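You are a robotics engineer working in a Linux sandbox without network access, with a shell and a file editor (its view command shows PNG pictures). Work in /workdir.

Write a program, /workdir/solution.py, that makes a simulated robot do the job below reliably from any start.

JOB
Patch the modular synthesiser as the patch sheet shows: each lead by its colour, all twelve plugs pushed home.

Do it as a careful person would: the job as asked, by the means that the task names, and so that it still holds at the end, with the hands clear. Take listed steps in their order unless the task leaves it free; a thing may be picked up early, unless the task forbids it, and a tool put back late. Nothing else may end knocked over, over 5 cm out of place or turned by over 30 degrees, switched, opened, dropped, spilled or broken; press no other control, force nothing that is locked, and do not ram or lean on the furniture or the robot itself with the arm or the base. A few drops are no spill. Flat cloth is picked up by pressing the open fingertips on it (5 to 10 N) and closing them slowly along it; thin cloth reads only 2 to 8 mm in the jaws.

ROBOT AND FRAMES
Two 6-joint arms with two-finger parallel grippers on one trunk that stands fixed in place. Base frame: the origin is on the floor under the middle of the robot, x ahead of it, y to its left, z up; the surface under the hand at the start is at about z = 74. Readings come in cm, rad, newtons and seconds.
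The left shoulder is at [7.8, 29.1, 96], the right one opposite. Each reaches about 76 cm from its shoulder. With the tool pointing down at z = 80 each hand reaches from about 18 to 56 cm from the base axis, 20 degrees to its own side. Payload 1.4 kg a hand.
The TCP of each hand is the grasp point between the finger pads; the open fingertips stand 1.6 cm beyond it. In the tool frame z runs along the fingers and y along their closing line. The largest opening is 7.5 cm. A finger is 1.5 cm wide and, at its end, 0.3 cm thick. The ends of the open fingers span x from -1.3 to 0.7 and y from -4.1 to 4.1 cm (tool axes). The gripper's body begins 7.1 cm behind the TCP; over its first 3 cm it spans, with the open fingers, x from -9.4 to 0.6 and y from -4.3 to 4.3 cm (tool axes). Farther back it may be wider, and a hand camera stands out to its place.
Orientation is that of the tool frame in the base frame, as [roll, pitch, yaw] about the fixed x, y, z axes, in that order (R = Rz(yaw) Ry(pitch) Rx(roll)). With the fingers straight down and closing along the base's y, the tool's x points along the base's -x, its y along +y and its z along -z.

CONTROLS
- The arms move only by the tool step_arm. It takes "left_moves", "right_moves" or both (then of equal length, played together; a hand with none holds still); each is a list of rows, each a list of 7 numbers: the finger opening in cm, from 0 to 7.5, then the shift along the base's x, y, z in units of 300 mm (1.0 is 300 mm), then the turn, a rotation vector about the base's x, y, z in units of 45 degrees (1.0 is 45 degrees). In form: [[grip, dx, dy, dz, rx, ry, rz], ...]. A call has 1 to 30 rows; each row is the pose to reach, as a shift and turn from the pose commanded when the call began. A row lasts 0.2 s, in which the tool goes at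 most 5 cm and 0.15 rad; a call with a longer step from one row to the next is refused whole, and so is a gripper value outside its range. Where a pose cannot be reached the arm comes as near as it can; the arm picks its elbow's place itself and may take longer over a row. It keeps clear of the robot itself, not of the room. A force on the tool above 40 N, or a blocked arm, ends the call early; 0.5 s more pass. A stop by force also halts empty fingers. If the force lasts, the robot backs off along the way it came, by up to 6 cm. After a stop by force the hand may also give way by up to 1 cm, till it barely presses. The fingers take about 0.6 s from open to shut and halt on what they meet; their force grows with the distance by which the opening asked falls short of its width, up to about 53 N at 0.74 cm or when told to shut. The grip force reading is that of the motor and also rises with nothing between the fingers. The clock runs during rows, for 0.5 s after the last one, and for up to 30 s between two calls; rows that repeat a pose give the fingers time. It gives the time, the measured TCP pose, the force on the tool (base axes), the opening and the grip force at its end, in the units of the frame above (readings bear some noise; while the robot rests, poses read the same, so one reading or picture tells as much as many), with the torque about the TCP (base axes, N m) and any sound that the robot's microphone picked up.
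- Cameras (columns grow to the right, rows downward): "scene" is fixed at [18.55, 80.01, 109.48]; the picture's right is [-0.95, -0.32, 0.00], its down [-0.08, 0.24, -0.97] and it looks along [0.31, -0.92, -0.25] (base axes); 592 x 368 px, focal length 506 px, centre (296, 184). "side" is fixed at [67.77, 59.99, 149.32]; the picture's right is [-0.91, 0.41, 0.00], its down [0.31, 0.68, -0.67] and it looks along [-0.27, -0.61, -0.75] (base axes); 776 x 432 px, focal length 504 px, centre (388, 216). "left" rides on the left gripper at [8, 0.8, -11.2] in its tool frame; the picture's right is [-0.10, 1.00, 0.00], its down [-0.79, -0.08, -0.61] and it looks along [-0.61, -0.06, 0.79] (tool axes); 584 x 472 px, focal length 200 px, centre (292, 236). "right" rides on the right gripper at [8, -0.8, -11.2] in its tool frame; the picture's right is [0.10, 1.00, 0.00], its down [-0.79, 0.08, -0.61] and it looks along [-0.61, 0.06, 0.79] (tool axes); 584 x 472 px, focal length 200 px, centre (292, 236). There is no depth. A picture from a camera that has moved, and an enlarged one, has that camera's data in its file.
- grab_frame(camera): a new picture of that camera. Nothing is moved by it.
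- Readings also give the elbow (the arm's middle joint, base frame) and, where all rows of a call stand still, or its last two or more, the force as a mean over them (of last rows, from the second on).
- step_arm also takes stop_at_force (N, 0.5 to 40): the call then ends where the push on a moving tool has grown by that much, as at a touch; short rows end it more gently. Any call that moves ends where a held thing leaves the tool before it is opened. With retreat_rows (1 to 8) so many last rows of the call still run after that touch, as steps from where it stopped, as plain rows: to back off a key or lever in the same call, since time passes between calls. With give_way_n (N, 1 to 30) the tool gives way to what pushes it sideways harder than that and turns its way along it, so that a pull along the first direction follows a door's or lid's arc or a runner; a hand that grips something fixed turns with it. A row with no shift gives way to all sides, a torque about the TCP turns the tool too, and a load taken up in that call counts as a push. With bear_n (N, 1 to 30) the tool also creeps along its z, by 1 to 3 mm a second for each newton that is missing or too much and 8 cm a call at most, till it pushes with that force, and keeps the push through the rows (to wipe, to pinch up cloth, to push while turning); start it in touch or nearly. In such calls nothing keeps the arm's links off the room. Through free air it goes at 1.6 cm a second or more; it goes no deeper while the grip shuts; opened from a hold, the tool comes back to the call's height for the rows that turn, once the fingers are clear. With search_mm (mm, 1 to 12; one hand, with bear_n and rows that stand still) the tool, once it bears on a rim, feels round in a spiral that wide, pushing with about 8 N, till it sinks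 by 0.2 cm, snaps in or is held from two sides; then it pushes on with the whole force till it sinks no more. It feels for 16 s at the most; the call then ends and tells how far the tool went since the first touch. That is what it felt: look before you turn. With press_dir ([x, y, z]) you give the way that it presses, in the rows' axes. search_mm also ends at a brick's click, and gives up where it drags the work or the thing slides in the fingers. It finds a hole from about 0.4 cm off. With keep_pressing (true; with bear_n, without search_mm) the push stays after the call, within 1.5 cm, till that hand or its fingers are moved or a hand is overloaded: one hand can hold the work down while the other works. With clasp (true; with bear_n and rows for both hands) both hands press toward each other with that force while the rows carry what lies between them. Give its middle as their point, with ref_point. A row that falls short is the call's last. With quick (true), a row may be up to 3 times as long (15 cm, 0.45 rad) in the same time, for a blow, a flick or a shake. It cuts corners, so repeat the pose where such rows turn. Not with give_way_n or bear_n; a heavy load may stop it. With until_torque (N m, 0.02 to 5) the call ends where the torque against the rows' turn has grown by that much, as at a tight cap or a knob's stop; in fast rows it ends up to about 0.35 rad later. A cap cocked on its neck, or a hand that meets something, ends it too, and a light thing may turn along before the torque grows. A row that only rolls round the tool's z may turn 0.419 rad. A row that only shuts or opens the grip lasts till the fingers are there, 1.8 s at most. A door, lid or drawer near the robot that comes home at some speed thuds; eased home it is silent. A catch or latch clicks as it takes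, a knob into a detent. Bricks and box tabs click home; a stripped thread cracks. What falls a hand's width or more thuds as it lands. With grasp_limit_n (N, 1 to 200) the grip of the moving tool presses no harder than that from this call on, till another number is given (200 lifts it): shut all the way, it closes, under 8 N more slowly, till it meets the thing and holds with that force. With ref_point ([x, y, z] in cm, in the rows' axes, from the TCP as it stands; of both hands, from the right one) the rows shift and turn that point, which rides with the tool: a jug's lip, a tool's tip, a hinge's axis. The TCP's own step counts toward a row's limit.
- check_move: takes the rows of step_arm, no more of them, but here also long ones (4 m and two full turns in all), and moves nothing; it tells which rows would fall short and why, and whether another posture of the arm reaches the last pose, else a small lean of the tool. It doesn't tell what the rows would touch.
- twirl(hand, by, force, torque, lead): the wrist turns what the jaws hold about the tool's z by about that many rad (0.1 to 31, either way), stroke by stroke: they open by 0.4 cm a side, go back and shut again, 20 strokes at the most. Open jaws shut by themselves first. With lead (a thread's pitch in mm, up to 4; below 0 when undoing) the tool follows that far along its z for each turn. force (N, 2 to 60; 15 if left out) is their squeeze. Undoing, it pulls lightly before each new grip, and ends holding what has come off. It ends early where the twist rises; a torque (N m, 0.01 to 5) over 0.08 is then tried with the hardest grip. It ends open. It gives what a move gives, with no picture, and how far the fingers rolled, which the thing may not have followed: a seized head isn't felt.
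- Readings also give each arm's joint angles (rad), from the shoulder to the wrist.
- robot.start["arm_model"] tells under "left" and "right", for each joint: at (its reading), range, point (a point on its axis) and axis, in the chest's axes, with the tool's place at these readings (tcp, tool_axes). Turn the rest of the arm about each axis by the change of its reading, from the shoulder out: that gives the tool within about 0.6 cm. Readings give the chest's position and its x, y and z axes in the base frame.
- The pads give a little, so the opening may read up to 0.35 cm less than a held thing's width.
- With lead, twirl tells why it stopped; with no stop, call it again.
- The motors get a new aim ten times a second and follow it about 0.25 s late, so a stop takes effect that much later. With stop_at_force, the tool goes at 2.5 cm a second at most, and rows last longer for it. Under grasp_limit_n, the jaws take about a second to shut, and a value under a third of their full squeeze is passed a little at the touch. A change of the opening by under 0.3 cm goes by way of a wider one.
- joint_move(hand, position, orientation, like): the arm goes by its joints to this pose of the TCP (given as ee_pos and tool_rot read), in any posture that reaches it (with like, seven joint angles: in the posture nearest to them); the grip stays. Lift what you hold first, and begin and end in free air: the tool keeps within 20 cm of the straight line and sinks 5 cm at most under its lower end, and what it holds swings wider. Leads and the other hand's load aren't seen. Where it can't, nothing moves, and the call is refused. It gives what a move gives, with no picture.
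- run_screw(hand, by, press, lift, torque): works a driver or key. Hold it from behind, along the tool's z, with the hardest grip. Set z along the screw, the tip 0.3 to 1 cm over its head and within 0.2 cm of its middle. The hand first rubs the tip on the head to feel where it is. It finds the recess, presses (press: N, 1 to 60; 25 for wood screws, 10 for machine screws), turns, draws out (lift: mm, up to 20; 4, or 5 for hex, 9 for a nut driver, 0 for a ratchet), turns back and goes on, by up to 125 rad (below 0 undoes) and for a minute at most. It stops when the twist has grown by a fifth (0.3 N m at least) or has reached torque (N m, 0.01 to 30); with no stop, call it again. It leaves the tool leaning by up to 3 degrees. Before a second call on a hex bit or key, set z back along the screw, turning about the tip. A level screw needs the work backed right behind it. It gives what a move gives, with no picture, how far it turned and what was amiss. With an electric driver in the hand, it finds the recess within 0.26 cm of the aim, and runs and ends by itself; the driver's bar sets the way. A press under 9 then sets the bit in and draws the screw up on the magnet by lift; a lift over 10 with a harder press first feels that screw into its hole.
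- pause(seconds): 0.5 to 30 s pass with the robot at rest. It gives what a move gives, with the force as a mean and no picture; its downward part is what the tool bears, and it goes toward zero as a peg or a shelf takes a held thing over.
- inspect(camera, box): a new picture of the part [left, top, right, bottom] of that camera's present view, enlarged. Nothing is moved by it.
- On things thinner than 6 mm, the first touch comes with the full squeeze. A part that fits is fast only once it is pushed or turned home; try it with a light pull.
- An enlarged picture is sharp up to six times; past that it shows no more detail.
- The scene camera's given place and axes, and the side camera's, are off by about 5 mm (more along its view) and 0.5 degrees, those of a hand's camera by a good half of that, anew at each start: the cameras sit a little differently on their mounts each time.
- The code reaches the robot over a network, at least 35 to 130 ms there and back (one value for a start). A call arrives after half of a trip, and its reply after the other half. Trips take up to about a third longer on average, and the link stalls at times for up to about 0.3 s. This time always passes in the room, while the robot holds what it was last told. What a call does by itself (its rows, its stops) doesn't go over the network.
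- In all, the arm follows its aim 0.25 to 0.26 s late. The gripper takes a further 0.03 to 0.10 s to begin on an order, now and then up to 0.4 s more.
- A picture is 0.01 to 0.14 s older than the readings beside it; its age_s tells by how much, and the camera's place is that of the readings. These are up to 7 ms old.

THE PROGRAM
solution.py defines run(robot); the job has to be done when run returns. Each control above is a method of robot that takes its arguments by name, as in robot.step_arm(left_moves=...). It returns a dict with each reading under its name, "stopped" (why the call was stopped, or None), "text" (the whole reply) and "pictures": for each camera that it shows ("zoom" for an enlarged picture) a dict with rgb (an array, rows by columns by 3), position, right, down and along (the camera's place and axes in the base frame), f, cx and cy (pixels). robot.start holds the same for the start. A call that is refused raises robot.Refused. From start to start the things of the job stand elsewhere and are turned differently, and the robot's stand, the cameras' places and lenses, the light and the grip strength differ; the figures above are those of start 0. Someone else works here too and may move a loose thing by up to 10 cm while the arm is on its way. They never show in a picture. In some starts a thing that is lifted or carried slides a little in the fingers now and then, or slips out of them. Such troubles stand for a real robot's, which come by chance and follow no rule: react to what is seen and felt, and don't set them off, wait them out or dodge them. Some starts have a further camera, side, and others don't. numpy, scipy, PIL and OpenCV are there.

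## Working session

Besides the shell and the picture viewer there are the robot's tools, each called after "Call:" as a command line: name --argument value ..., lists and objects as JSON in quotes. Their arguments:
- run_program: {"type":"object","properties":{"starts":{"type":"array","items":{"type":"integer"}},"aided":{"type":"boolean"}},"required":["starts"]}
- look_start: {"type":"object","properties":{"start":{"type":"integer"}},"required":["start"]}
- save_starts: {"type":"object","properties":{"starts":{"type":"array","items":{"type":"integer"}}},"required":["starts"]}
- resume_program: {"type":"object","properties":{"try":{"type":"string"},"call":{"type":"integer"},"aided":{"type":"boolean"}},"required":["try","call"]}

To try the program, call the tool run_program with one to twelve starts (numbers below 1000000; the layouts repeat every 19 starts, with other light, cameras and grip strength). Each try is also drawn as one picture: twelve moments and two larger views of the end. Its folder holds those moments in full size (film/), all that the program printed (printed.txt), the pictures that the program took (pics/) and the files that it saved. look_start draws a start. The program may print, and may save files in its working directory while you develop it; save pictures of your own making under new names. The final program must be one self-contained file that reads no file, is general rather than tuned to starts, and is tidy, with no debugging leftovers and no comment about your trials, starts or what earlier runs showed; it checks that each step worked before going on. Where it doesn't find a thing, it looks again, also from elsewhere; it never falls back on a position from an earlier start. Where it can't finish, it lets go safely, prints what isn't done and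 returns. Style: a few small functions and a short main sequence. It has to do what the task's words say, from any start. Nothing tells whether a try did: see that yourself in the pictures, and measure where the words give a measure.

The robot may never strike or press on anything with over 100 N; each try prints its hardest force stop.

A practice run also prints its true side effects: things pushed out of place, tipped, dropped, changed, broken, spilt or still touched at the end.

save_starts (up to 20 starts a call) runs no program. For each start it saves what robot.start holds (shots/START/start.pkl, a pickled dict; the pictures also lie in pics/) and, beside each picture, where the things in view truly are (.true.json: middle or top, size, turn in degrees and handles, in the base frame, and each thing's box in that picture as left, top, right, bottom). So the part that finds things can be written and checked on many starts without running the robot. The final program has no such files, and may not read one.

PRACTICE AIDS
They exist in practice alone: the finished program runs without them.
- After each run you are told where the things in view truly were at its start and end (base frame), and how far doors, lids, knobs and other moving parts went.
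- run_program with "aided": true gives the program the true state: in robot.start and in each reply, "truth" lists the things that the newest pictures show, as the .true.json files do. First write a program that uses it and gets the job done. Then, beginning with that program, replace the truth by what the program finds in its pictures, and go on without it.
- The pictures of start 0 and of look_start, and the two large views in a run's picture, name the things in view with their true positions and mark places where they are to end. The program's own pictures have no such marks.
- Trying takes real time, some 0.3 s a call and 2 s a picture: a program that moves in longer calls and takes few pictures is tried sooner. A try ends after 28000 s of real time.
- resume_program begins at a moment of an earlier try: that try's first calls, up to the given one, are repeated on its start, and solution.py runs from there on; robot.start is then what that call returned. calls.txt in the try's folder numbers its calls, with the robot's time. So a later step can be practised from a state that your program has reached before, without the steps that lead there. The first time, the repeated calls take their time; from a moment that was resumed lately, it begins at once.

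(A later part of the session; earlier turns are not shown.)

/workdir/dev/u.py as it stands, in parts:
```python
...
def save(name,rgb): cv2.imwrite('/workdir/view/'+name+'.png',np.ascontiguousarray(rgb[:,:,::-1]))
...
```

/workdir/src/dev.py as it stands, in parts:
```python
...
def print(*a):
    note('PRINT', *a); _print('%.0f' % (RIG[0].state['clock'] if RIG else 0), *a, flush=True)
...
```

```bash
cd /workdir; sed -n 1380,1722p solution.py
```

```text
    choices = [(worth(grip, jack), grip, jack) for arm in rig.arms for jack in jacks
               for grip in inserting_grips(arm, plugs, jack) if grip]
    if max((merit for merit, _, _ in choices), default=0) < 3.8 or rig.failures > 1:
        choices += [(worth(grip), grip, None) for arm in rig.arms for plug in plugs for grip in carrying_grips(arm, plug)]
    if not choices:
        raise Trouble(f"the {colour} plug can't be gripped where it lies")
    return max(choices, key=lambda choice: choice[0])[1:]


def approach(grip):
    """Stop short of a plug with the jaws open, and learn the arm's errors there, or near there, from the panel."""
    arm = grip.arm
    if not arm.looks:
        survey(arm.rig, np.array(list(JACKS.values())) + Z, np.array([-14, grip.plug.p[1] / 2, 24]), [arm])
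    arm.opening = grip.opening
    near, stand = close_view(grip)[0], stand_behind(grip.plug)
    go(arm, near, stand=stand)
    if not arm.look()[1]:
        go(arm, panel_view(arm), stand=stand)
        arm.look()
        go(arm, near, stand=stand)


def take(grip, plug):
    """Close the jaws on a plug, whose pose may differ a little from the grip's. Tips that go low rest on the ground."""
    arm = grip.arm
    tool = aligned(grip.plug, plug) @ grip.plug.inverse() @ grip.tool
    tips = tool.outer(gripper_spheres(arm.hand, grip.opening)[:TIPS, :3])
    arm.settle(tool.shifted(1.5 * grip.back), 0.25, 3)
    if (tips[:, 2] - ground_under(tips)).min() < 0.15:
        way = arm.joints_for(tool.shifted(np.outer([1.2, 0.9, 0.6, 0.3, 0, 0, 0, 0], grip.back)))
        push = np.outer([0, 0, 0, 0, 0.3, 0.65, 1, 1], arm.pushing_aim(tool, 3) - arm.joints_for(tool))
        arm.play(arm.leading(limited(way)) + push)
    else:
        arm.settle(tool, 0.2, 2)
    width = arm.set_opening(0)
    arm.rig.tried.append(tool)
    arm.grip = grip
    if not grip.width - 0.27 < width < BODY[1] + 0.27:
        release(arm, 4 * grip.back)
        raise Trouble("the jaws didn't close on the plug alone")


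def release(arm, away):
    arm.set_opening(OPEN)
    arm.grip = None
    arm.move(within_reach(arm, arm.pose(), away))


def pick_up(rig, colour, plugs, jacks):
    """Lift one of a lead's loose plugs; gives the grip and the jack, as choose_grip does."""
    for leeway in (1, 1.7, 2.4):
        grip, jack = choose_grip(rig, colour, plugs, jacks)
        approach(grip)
        plug = locate_plug(grip.arm, colour, grip.plug, seen_before=True)
        if not plug:
            break
        if norm(plug.p - grip.plug.p) < 1 + 0.8 * leeway and norm(plug.R[:, 2] - grip.plug.R[:, 2]) < 0.17 * leeway:
            take(grip, plug)
            grip.arm.move(within_reach(grip.arm, grip.arm.pose(), 4 * grip.back))
            return grip, jack
        plugs = [plug]
    raise Trouble(f"the {colour} plug isn't where it was seen")


def trail(arm, length, goal, pin):
    """Lift a whole lead clear of the synth, set its end down, and draw it out along `pin` toward the tool pose `goal`."""
    here, top = arm.pose(), length + 15
    rise = np.array([min(here.p[0], 12), here.p[1], top]) - here.p
    way = [here.shifted(share * rise) for share in (0.25, 0.5, 1)]
    way += [goal.shifted(height * Z - share * (length + 3) * pin)
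            for share, height in ((1, top - goal.p[2]), (1, length + 2), (0.45, 0.8 * length), (0.1, 0.35 * length))]
    way = [tipped_to_reach(arm, tool) for tool in way[:3]] + [dangling(arm, tool) for tool in way[3:]]
    arm.follow(way[:4], speed=3, hold=10)
    arm.follow(way[4:], speed=2.5)


def tether(rig, colour):
    """For a lead with one plug in: the place and the length within which its other plug must stay."""
    return next(((JACKS[jack] + 3 * Z, LEADS[colour][1] - 2) for jack in rig.jacks_of(colour)), None)


def lay_down(grip, colour):
    """Lay the held plug where it can be taken again for inserting, or else back where it was taken."""
    arm, limit, (place, merit) = grip.arm, tether(grip.arm.rig, colour), best_place(grip, colour)
    tool = place @ grip.held.inverse() if merit > -15 else grip.tool
    if not limit and merit > -15:
        trail(arm, LEADS[colour][1], tool, unit(place.R[:, 2] * [1, 1, 0]))
    go(arm, within_reach(arm, tool, 2.5 * Z), tether=limit)
    arm.settle(tool.shifted(0.1 * Z), 0.2, 2)
    release(arm, 5 * Z)


def see_hold(grip, colour, home):
    """See how the held plug sits in the jaws: with the hand's camera, then just over its home with the fixed one."""
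    arm = grip.arm
    plug = arm.pose() @ grip.held
    fit, covariance = fit_held_plug(arm.zoom(plug.p, 2.8), colour, arm.pose(), plug), held_spread(arm.pose(), plug)
    if fit.shows(6):
        grip.held, covariance = arm.pose().inverse() @ fit.plug, 2 * fit.covariance + spread(0.01, 0.05)
    arm.move(aligned(arm.pose() @ grip.held, home).shifted(2.5 * Z) @ grip.held.inverse())
    plug = fit_from_side(arm.rig, colour, arm.pose() @ grip.held, covariance)
    if plug:
        grip.held = arm.pose().inverse() @ plug
    as_taken = norm(grip.held.inner(FINGERTIP[None])[0] - [-0.25, 0, BODY[0]]) < 0.75
    if sum([fit.shows(6), fit.shows(14), bool(plug), as_taken]) < 2 or abs(arm.width() - grip.width) > 0.3:
        raise Trouble(f"the {colour} plug isn't seen to sit well in the jaws")


def hover_over(grip, colour, jack):
    """Carry the held plug over a jack; gives its pose when home."""
    arm, home = grip.arm, best_seat(grip.arm, grip.held, jack)[0]
    for height in (4, 8, 6):
        tool = home @ grip.held.inverse()
        go(arm, tool.shifted(max(4.5, height - arm.camera(tool).p[2]) * Z), tether=tether(arm.rig, colour))
        if arm.look()[1]:
            see_hold(grip, colour, home)
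            return leaned(grip, aligned(arm.pose() @ grip.held, home), jack)
    raise Trouble(f"{jack} isn't in view")


def leaned(grip, home, jack):
    """A held plug's pose in a jack, leaned about its tip as far as is needed to keep the hand off the table."""
    angles, tip = np.linspace(-0.28, 0.28, 15), Pose(TIP, np.eye(3))
    leans = Pose(0 * Z, turn(np.outer(angles, grip.held.R[1])))
    homes = home @ tip @ leans @ tip.inverse()
    gaps = clearances(grip.arm, homes @ grip.held.inverse(), spare=jack)[:, TIPS:].min(1)
    best = np.argmax(np.minimum(gaps, 0.5) - abs(angles))
    if gaps[best] < -0.1:
        raise Trouble("the plug has turned in the jaws")
    return homes[best]


def pin_offset(grip, home):
    """Where the held plug's tip is, from its place when the plug is at `home`."""
    return ((grip.arm.pose() @ grip.held).outer(TIP[None]) - home.outer(TIP[None]))[0]


def enter(grip, home):
    """Rub the held plug's pin in a zigzag over the jack in which it is to be at `home`; tells whether it went in."""
    arm, tool, bias = grip.arm, home @ grip.held.inverse(), np.zeros(3)
    ahead = unit(tool.R[:, 2] * [1, 1, 0])
    zigzag = (np.outer(np.linspace(-0.45, 0.63, 19), ahead)
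              + np.outer(0.8 * np.sin(np.arange(19) * np.pi / 3), np.cross(Z, ahead)))
    way = np.vstack([zigzag[0] + 1.55 * Z, zigzag[0] + 1.35 * Z, zigzag + 1.3 * Z])
    push = np.outer(np.minimum(np.arange(len(way)) / 2, 1), arm.pushing_aim(tool, 3) - arm.joints_for(tool))
    for k in range(3):
        if k:
            arm.move(tool.shifted(bias + zigzag[0] + 2.5 * Z))
        arm.settle(tool.shifted(bias + zigzag[0] + 1.8 * Z), 0.2, 2)
        arm.play(arm.leading(arm.joints_for(tool.shifted(bias + way))) + push)
        rubbed = pin_offset(grip, home)
        arm.steer([arm.pushing_aim(replace(tool, p=arm.pose().p - 0.2 * Z), 9)], 1.5, 1)
        if arm.width() < 0.7:
            raise Trouble("the plug has left the jaws")
        if pin_offset(grip, home)[2] < 0.72:
            return True
        bias += 0.6 * (0.45 * ahead - rubbed) * [1, 1, 0]
    return False


def push_home(arm, tool, force):
    """Push the held plug down its jack; tells whether it snapped in."""
    snaps = arm.rig.snaps
    tool = replace(tool, p=np.r_[arm.pose().p[:2], tool.p[2] + 0.25])
    arm.steer([arm.pushing_aim(tool, force)], speed=3, hold=2)
    arm.steer([arm.pushing_aim(replace(tool, p=arm.pose().p), 1)])
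    return arm.rig.snaps > snaps


def leave_plug(arm):
    release(arm, -6 * unit(arm.pose().R[:, 2] * [1, 1, 0.7]))


def insert(grip, colour, jack):
    """Put the held plug into a jack and let go of it. If it isn't heard to snap in, press again, and then look."""
    arm, rig = grip.arm, grip.arm.rig
    snaps = rig.snaps
    for _ in range(2):
        home = hover_over(grip, colour, jack)
        tool = home @ grip.held.inverse()
        if enter(grip, home):
            rig.seated[jack] = colour
            push_home(arm, tool, 20)
            leave_plug(arm)
            if rig.snaps == snaps:
                attempt(press_again, rig, jack, 0.5)
            if rig.snaps == snaps:
                check(rig, [jack])
            break
        arm.move(tool.shifted(4 * Z))
    if jack not in rig.seated:
        raise Trouble(f"the {colour} plug didn't enter {jack}")


def take_in_jack(rig, jack, height):
    """Take hold of a plug that stands `height` above home in its jack; gives the grip."""
    plug = home_pose(jack).shifted(height * Z)
    grips = [grip for arm in rig.arms for grip in inserting_grips(arm, [plug], jack, spare=jack) if grip]
    if not grips:
        raise Trouble(f"the plug in {jack} can't be reached")
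    grip = max(grips, key=lambda grip: grip.merit + 1.2 * (grip.arm is rig.busy))
    approach(grip)
    take(grip, plug)
    grip.arm.grip = None
    return grip


def press_again(rig, jack, height):
    arm = take_in_jack(rig, jack, height).arm
    push_home(arm, arm.pose().shifted(-height * Z), 28)
    leave_plug(arm)


def pull_out(rig, jack):
    """Pull a plug out of its jack, no harder than it needs; gives the grip."""
    grip = take_in_jack(rig, jack, 0)
    arm, tool = grip.arm, grip.arm.pose()
    for force in range(6, 27, 4):
        arm.steer([arm.pushing_aim(tool.shifted(0.5 * Z), -force)], speed=3, hold=1)
        if pin_offset(grip, grip.plug)[2] > PIN_LENGTH + 0.3 and arm.width() > 0.7:
            del rig.seated[jack]
            arm.grip = grip
            arm.move(within_reach(arm, tool, 6 * Z))
            return grip
    raise Trouble(f"the plug doesn't come out of {jack}")


# ---------------------------------------------------------------- the job

def fetch(rig, colour):
    """Bring a lead to the synth's front if it lies behind; tells whether it was there already."""
    plugs = find_loose_plugs(rig, colour)
    if lies_behind(rig, colour, plugs):
        lay_down(pick_up(rig, colour, plugs, [])[0], colour)
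    return not lies_behind(rig, colour, plugs)


def plug_in(rig, colour):
    """Plug in one more end of a lead, or lay it where that can be done; tells whether both ends are in."""
    free = [jack for jack in LEADS[colour][2:] if jack not in rig.seated]
    if not free:
        return True
    plugs = find_loose_plugs(rig, colour)
    grip, jack = pick_up(rig, colour, plugs, [] if lies_behind(rig, colour, plugs) else free)
    if jack:
        insert(grip, colour, jack)
    else:
        lay_down(grip, colour)
    rig.carries = 0 if jack else rig.carries + 1
    return len(rig.jacks_of(colour)) == 2


def start_afresh(rig, colour):
    """Pull a lead's only plugged end out again and lay the whole lead out, which frees it and undoes its loops."""
    lay_down(pull_out(rig, rig.jacks_of(colour)[0]), colour)


def let_go(rig):
    """After trouble: lay down what is held and open the jaws, and see that the synth is where it was."""
    arm = rig.busy
    if arm and arm.grip and arm.width() > 0.2:
        with suppress(Trouble):
            lay_down(arm.grip, rig.colour)
    if arm and arm.opening < OPEN:
        with suppress(Trouble):
            release(arm, 3 * Z - 3 * arm.pose().R[:, 2])
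    with suppress(Trouble):
        find_synth(rig)


def attempt(step, rig, *arguments):
    """What a step gives, or None if it ran into trouble."""
    try:
        result = step(rig, *arguments)
        rig.failures = 0
        return result
    except Trouble as trouble:
        print(f"Trouble: {trouble}")
        rig.failures += 1
        let_go(rig)
        return None


def persist(step, rig, colour):
    """Repeat a step on a lead till it is done. If its second plug won't go in, the lead is started afresh."""
    rig.colour, rig.failures, rig.carries, rig.tried, stalls = colour, 0, 0, [], 0
    for _ in range(20):
        plugged = rig.jacks_of(colour)
        if attempt(start_afresh if plugged and stalls == 6 else step, rig, colour) or stalls == 10:
            break
        stalls = stalls + 1 if rig.jacks_of(colour) == plugged else 0


def gather(rig):
    """Bring all leads to the front while no plugged lead stands in the way."""
    for colour in LEADS:
        if len(rig.lying[colour]) < 150:
            persist(fetch, rig, colour)


def check(rig, jacks):
    """Look at the plugs in these jacks, and press on those that stand high; gives the jacks that were not in order."""
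    heights = plug_heights(rig, jacks)
    faulty = [jack for jack, height in heights.items() if height is None or height > LOOSE]
    for jack in faulty:
        if heights[jack] is None:
            del rig.seated[jack]
        else:
            attempt(press_again, rig, jack, heights[jack])
    return faulty


def patch(rig):
    """Plug in all leads and check them; gives the jacks that were not in order."""
    for colour in LEADS:
        persist(plug_in, rig, colour)
    empty = [jack for _, _, *jacks in LEADS.values() for jack in jacks if jack not in rig.seated]
    faulty = attempt(check, rig, list(rig.seated))
    return empty + (list(rig.seated) if faulty is None else faulty)


def withdraw(arm):
    for _ in range(3):
        with suppress(Trouble):
            return park(arm)


def run(robot):
    rig = Rig(robot)
    for arm in rig.arms:
        withdraw(arm)
    if not any(find_synth(rig) for _ in range(3)):
        print("Nothing is patched: the synthesiser isn't in view.")
        return
    gather(rig)
    for _ in range(ROUNDS):
        faulty = patch(rig)
        if not faulty:
            break
    if rig.busy:
        withdraw(rig.busy)
    print("Not sure to be home: " + ", ".join(faulty) if faulty else "All twelve plugs are home.")
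```

```bash
cd /workdir; for s in 247 248 249 250 252 254 257 259 260 261 263 264; do echo "== $s"; ls runs/026_start$s/pics/*.png | tail -9 | xargs -n1 basename | tr '\n' ' '; echo; done; cat runs/026_start247/printed.txt; cat runs/026_start247/pics/674_zoom.json; python3 -c "
from PIL import Image
for f in ['runs/026_start247/pics/674_zoom.png','runs/026_start247/film/11_948s.png','runs/026_start247/film.png']: print(Image.open(f).size)"
```

```text
== 247
654_zoom.png 657_zoom.png 667_left.png 668_zoom.png 669_zoom.png 670_zoom.png 671_zoom.png 673_left.png 674_zoom.png 
== 248
717_left.png 737_left.png 738_zoom.png 739_zoom.png 740_zoom.png 741_zoom.png 744_left.png 745_zoom.png 746_zoom.png 
== 249
527_zoom.png 530_zoom.png 541_left.png 542_zoom.png 543_zoom.png 544_zoom.png 545_zoom.png 547_left.png 548_zoom.png 
== 250
663_right.png 664_zoom.png 665_zoom.png 666_zoom.png 667_zoom.png 669_right.png 670_zoom.png 672_right.png 673_zoom.png 
== 252
595_zoom.png 604_right.png 605_zoom.png 607_zoom.png 618_right.png 619_zoom.png 620_zoom.png 621_zoom.png 622_zoom.png 
== 254
627_zoom.png 629_zoom.png 638_left.png 639_zoom.png 640_zoom.png 641_zoom.png 642_zoom.png 644_left.png 645_zoom.png 
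== 257
618_zoom.png 620_zoom.png 634_right.png 635_zoom.png 636_zoom.png 637_zoom.png 638_zoom.png 640_right.png 641_zoom.png 
== 259
587_zoom.png 590_zoom.png 600_left.png 601_zoom.png 602_zoom.png 603_zoom.png 604_zoom.png 606_left.png 607_zoom.png 
== 260
636_zoom.png 639_zoom.png 650_left.png 651_zoom.png 652_zoom.png 653_zoom.png 654_zoom.png 656_left.png 657_zoom.png 
== 261
964_right.png 965_zoom.png 967_right.png 968_zoom.png 980_right.png 981_zoom.png 983_right.png 985_right.png 988_zoom.png 
== 263
524_zoom.png 527_zoom.png 539_left.png 540_zoom.png 542_zoom.png 543_zoom.png 544_zoom.png 547_left.png 548_zoom.png 
== 264
567_zoom.png 568_zoom.png 569_zoom.png 570_zoom.png 573_right.png 574_zoom.png 575_zoom.png 578_right.png 579_zoom.png 
Trouble: the jaws didn't close on the plug alone
Trouble: the jaws didn't close on the plug alone
Trouble: the left arm was held up on its way
Trouble: the jaws didn't close on the plug alone
All twelve plugs are home.
{"position": [35.7, 32.15, 92.92], "right": [0.2448, 0.5577, 0.7932], "down": [-0.2067, -0.7692, 0.6047], "along": [0.9473, -0.312, -0.073], "f": 684.2, "cx": 604.5, "cy": 417.0, "age_s": 0.027}(584, 472)
(640, 400)
(1280, 1000)
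```

```bash
cd /workdir; mkdir -p tmp; cat > dev/endmont.py <<'E'
import sys,glob
from PIL import Image, ImageDraw
starts=sys.argv[2:]
ims=[]
for s in starts:
    d=f'runs/026_start{s}'
    pics=sorted(glob.glob(d+'/pics/*.png'),key=lambda p:int(p.split('/')[-1].split('_')[0]))
    last=[p for p in pics if 'zoom' in p][-5:]
    row=Image.new('RGB',(5*390,316))
    for k,p in enumerate(last):
        im=Image.open(p).convert('RGB').resize((390,316),Image.LANCZOS)
        ImageDraw.Draw(im).text((3,3),s+' '+p.split('/')[-1],fill=(255,0,255))
        row.paste(im,(k*390,0))
    ims.append(row)
M=Image.new('RGB',(5*390,316*len(ims)))
for k,r in enumerate(ims): M.paste(r,(0,316*k))
M.save(sys.argv[1])
E
python3 dev/endmont.py tmp/em1.png 247 248 249 250; python3 dev/endmont.py tmp/em2.png 252 254 257 259; python3 dev/endmont.py tmp/em3.png 260 261 263 264
```

```text
(no output)
```

View /workdir/tmp/em1.png

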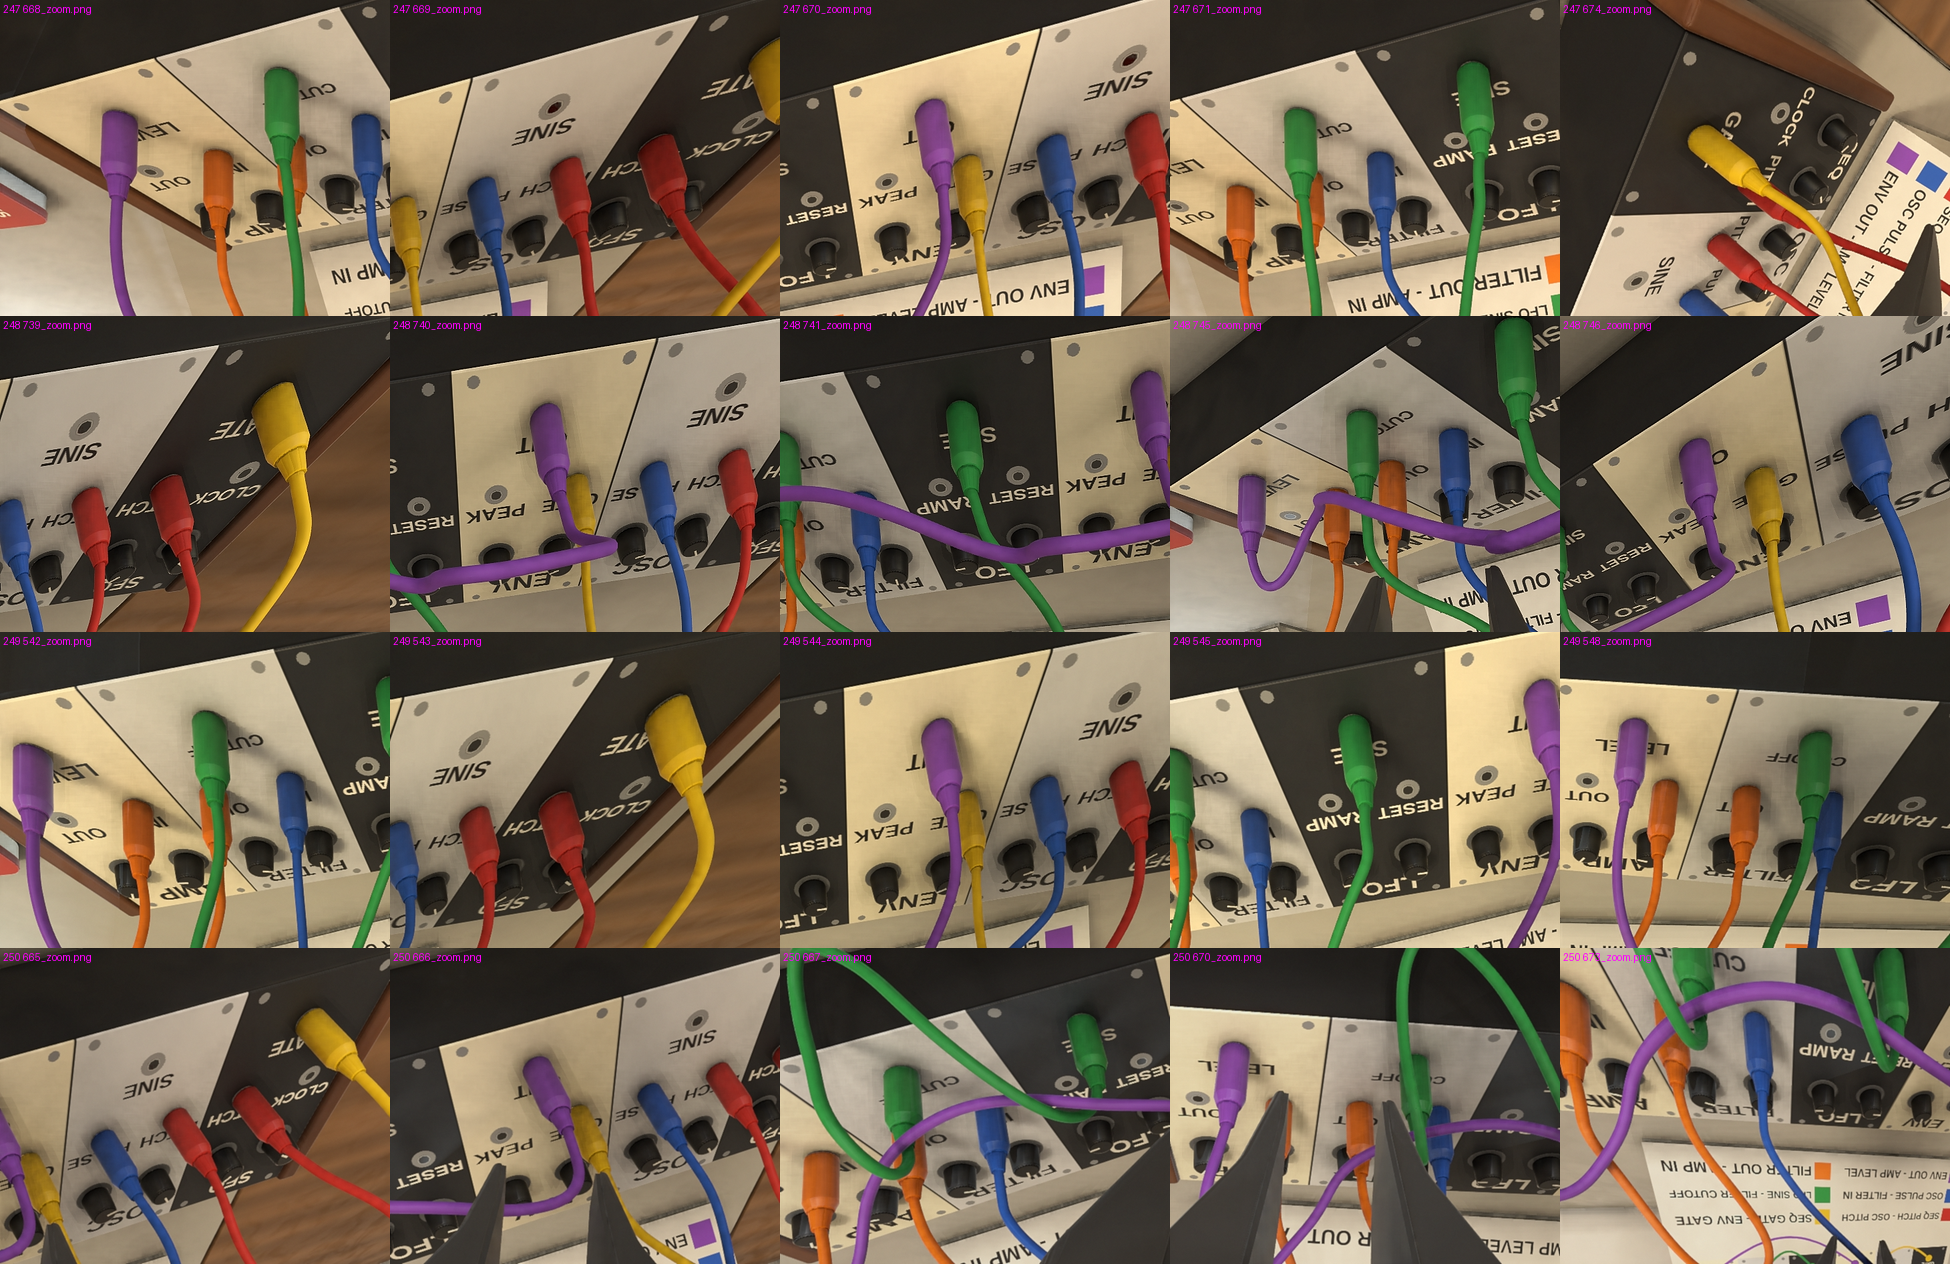

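View /workdir/tmp/em2.png

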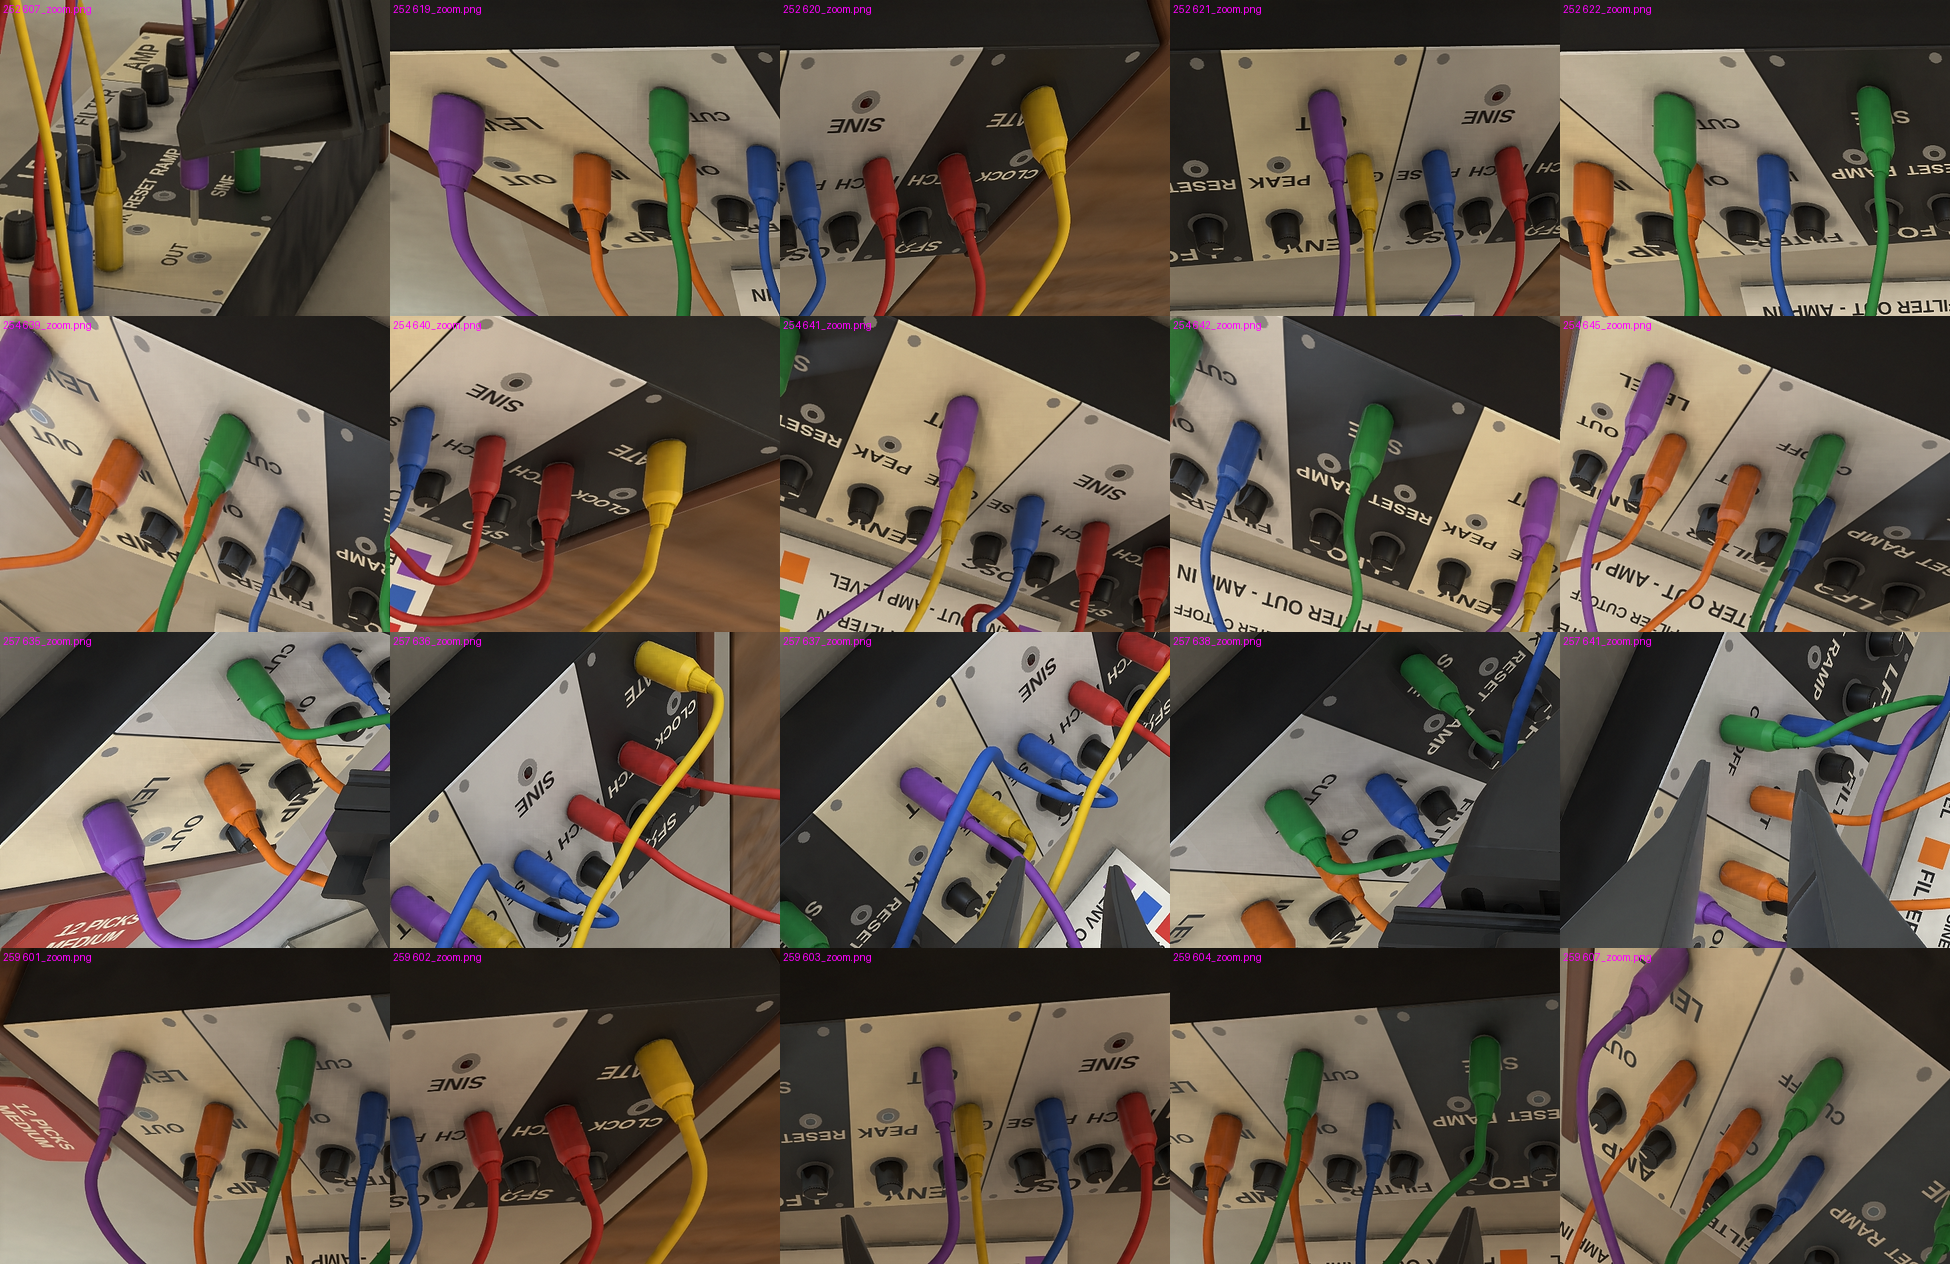

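View /workdir/tmp/em3.png

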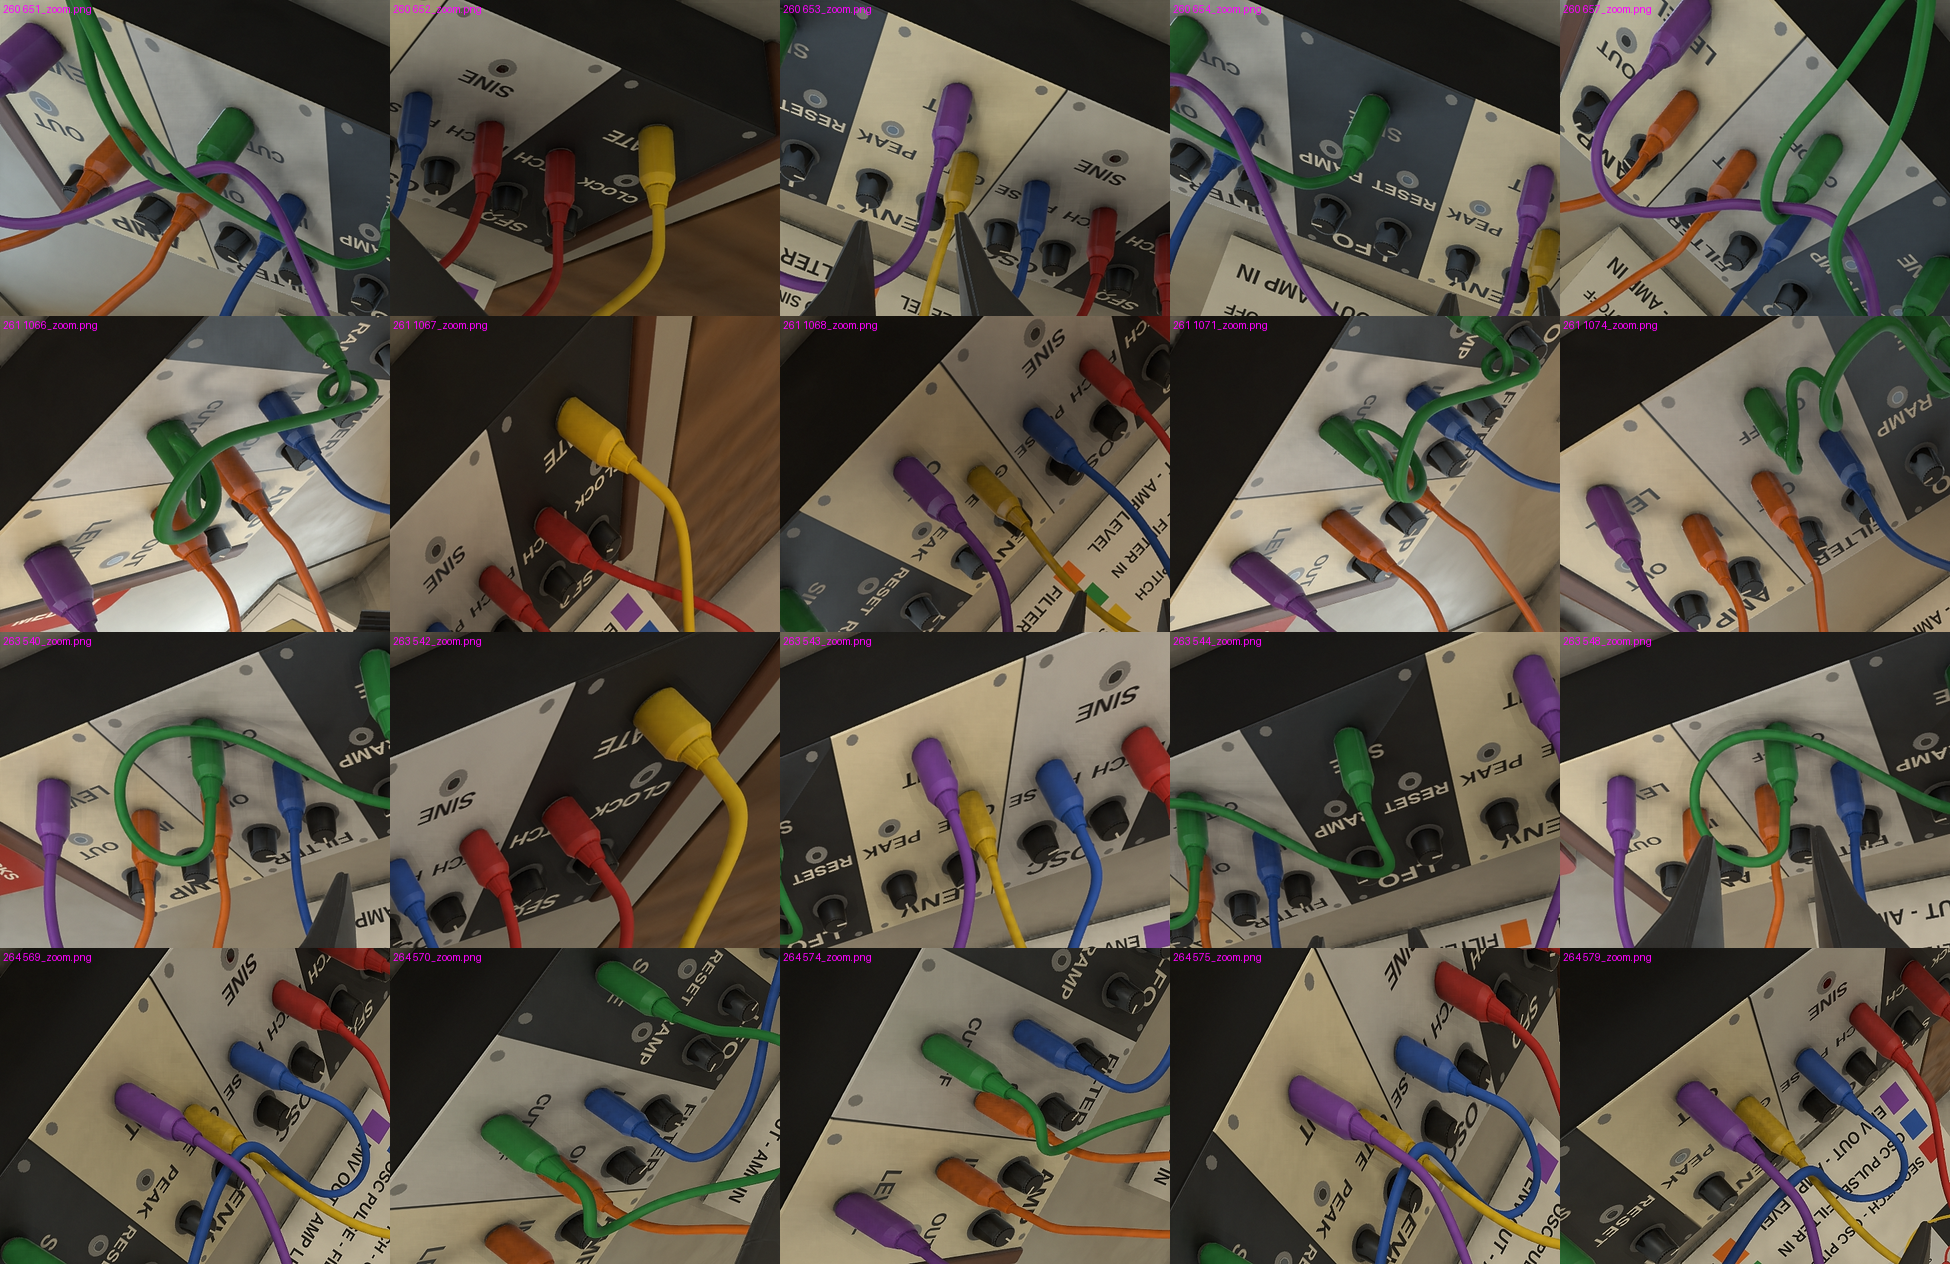

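```bash
cd /workdir; head -30 runs/026_start247/calls.txt | cut -c1-220; grep -ci -E "click|snap" runs/026_start*/calls.txt; grep -n "def plug_heights" -A62 solution.py
```

```text
1 3.6 s step_arm
2 7.3 s step_arm
3 7.3 s grab_frame
4 7.9 s inspect
5 12.7 s step_arm
6 12.8 s grab_frame
7 16.8 s step_arm
8 19.9 s step_arm
9 20.7 s step_arm
10 20.7 s grab_frame
11 21.0 s inspect
12 21.3 s inspect
13 27.3 s step_arm
14 30.3 s step_arm
15 33.0 s step_arm
16 35.6 s step_arm
17 36.4 s step_arm
18 36.4 s grab_frame
19 41.3 s step_arm
20 42.0 s step_arm
21 42.1 s grab_frame
22 43.7 s step_arm
23 44.5 s step_arm
24 44.5 s grab_frame
25 46.4 s step_arm
26 47.2 s step_arm
27 47.2 s inspect
28 48.9 s step_arm
29 49.6 s step_arm
30 50.7 s step_arm
runs/026_start247/calls.txt:0
runs/026_start248/calls.txt:0
runs/026_start249/calls.txt:0
runs/026_start250/calls.txt:0
runs/026_start252/calls.txt:0
runs/026_start254/calls.txt:0
runs/026_start257/calls.txt:0
runs/026_start259/calls.txt:0
runs/026_start260/calls.txt:0
runs/026_start261/calls.txt:0
runs/026_start263/calls.txt:0
runs/026_start264/calls.txt:0
1345:def plug_heights(rig, jacks):
1346-    """How far the plug in each of these jacks stands above home; None for one that no view shows there."""
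1347-    heights = dict.fromkeys(jacks)
1348-    for attempt in range(6):
1349-        doubtful = [jack for jack, height in heights.items() if height is None or (attempt < 3 and height > LOOSE)]
1350-        if not doubtful:
1351-            break
1352-        targets = np.array([JACKS[jack] + Z for jack in doubtful])
1353-        across = rig.random.choice(targets[:, 1]) if attempt else targets[:, 1].mean()
1354-        aside = rig.random.normal(0, [2, 4, 2]) * min(attempt, 2)
1355-        arm, _ = survey(rig, targets, aside + [-20, across, 17], rig.arms)
1356-        while doubtful:
1357-            middle = np.array([-1.5, JACKS[doubtful[0]][1], 1])
1358-            picture = arm.zoom(middle, 6.5)
1359-            for jack in [jack for jack in doubtful if abs(JACKS[jack][1] - middle[1]) < 5.5]:
1360-                doubtful.remove(jack)
1361-                seen = [h for h in (heights[jack], height_in_jack(picture, jack, rig.seated[jack])) if h is not None]
1362-                heights[jack] = min(seen, default=None)
1363-    return heights
1364-
1365-
1366-# ---------------------------------------------------------------- handling plugs
1367-
1368-def choose_grip(rig, colour, plugs, jacks):
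1369-    """The best grip on one of the plugs, and which of the jacks it goes to; none if it is first laid down elsewhere."""
1370-    def worth(grip, jack=None):
1371-        if jack:
1372-            detour = norm(grip.plug.p - JACKS[jack]) - min(norm(plug.p - JACKS[jack]) for plug in plugs)
1373-            crossed = grip.plug.R[1, 2] * (JACKS[jack][1] - np.mean([JACKS[other][1] for other in jacks])) < 0
1374-            cost = 0.12 * detour + 1.5 * crossed
1375-        else:
1376-            cost = 2.1 + rig.carries - 0.3 * (1 + rig.carries) * min(best_place(grip, colour)[1], 1)
1377-        cost += 6 * max(0.9 - close_view(grip)[1], 0)
1378-        return grip.merit - cost + 1.2 * (grip.arm is rig.busy) + rig.random.normal(0, 0.6 * min(rig.failures, 3))
1379-
1380-    choices = [(worth(grip, jack), grip, jack) for arm in rig.arms for jack in jacks
1381-               for grip in inserting_grips(arm, plugs, jack) if grip]
1382-    if max((merit for merit, _, _ in choices), default=0) < 3.8 or rig.failures > 1:
1383-        choices += [(worth(grip), grip, None) for arm in rig.arms for plug in plugs for grip in carrying_grips(arm, plug)]
1384-    if not choices:
1385-        raise Trouble(f"the {colour} plug can't be gripped where it lies")
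1386-    return max(choices, key=lambda choice: choice[0])[1:]
1387-
1388-
1389-def approach(grip):
1390-    """Stop short of a plug with the jaws open, and learn the arm's errors there, or near there, from the panel."""
1391-    arm = grip.arm
1392-    if not arm.looks:
1393-        survey(arm.rig, np.array(list(JACKS.values())) + Z, np.array([-14, grip.plug.p[1] / 2, 24]), [arm])
1394-    arm.opening = grip.opening
1395-    near, stand = close_view(grip)[0], stand_behind(grip.plug)
1396-    go(arm, near, stand=stand)
1397-    if not arm.look()[1]:
1398-        go(arm, panel_view(arm), stand=stand)
1399-        arm.look()
1400-        go(arm, near, stand=stand)
1401-
1402-
1403-def take(grip, plug):
1404-    """Close the jaws on a plug, whose pose may differ a little from the grip's. Tips that go low rest on the ground."""
1405-    arm = grip.arm
1406-    tool = aligned(grip.plug, plug) @ grip.plug.inverse() @ grip.tool
1407-    tips = tool.outer(gripper_spheres(arm.hand, grip.opening)[:TIPS, :3])
```

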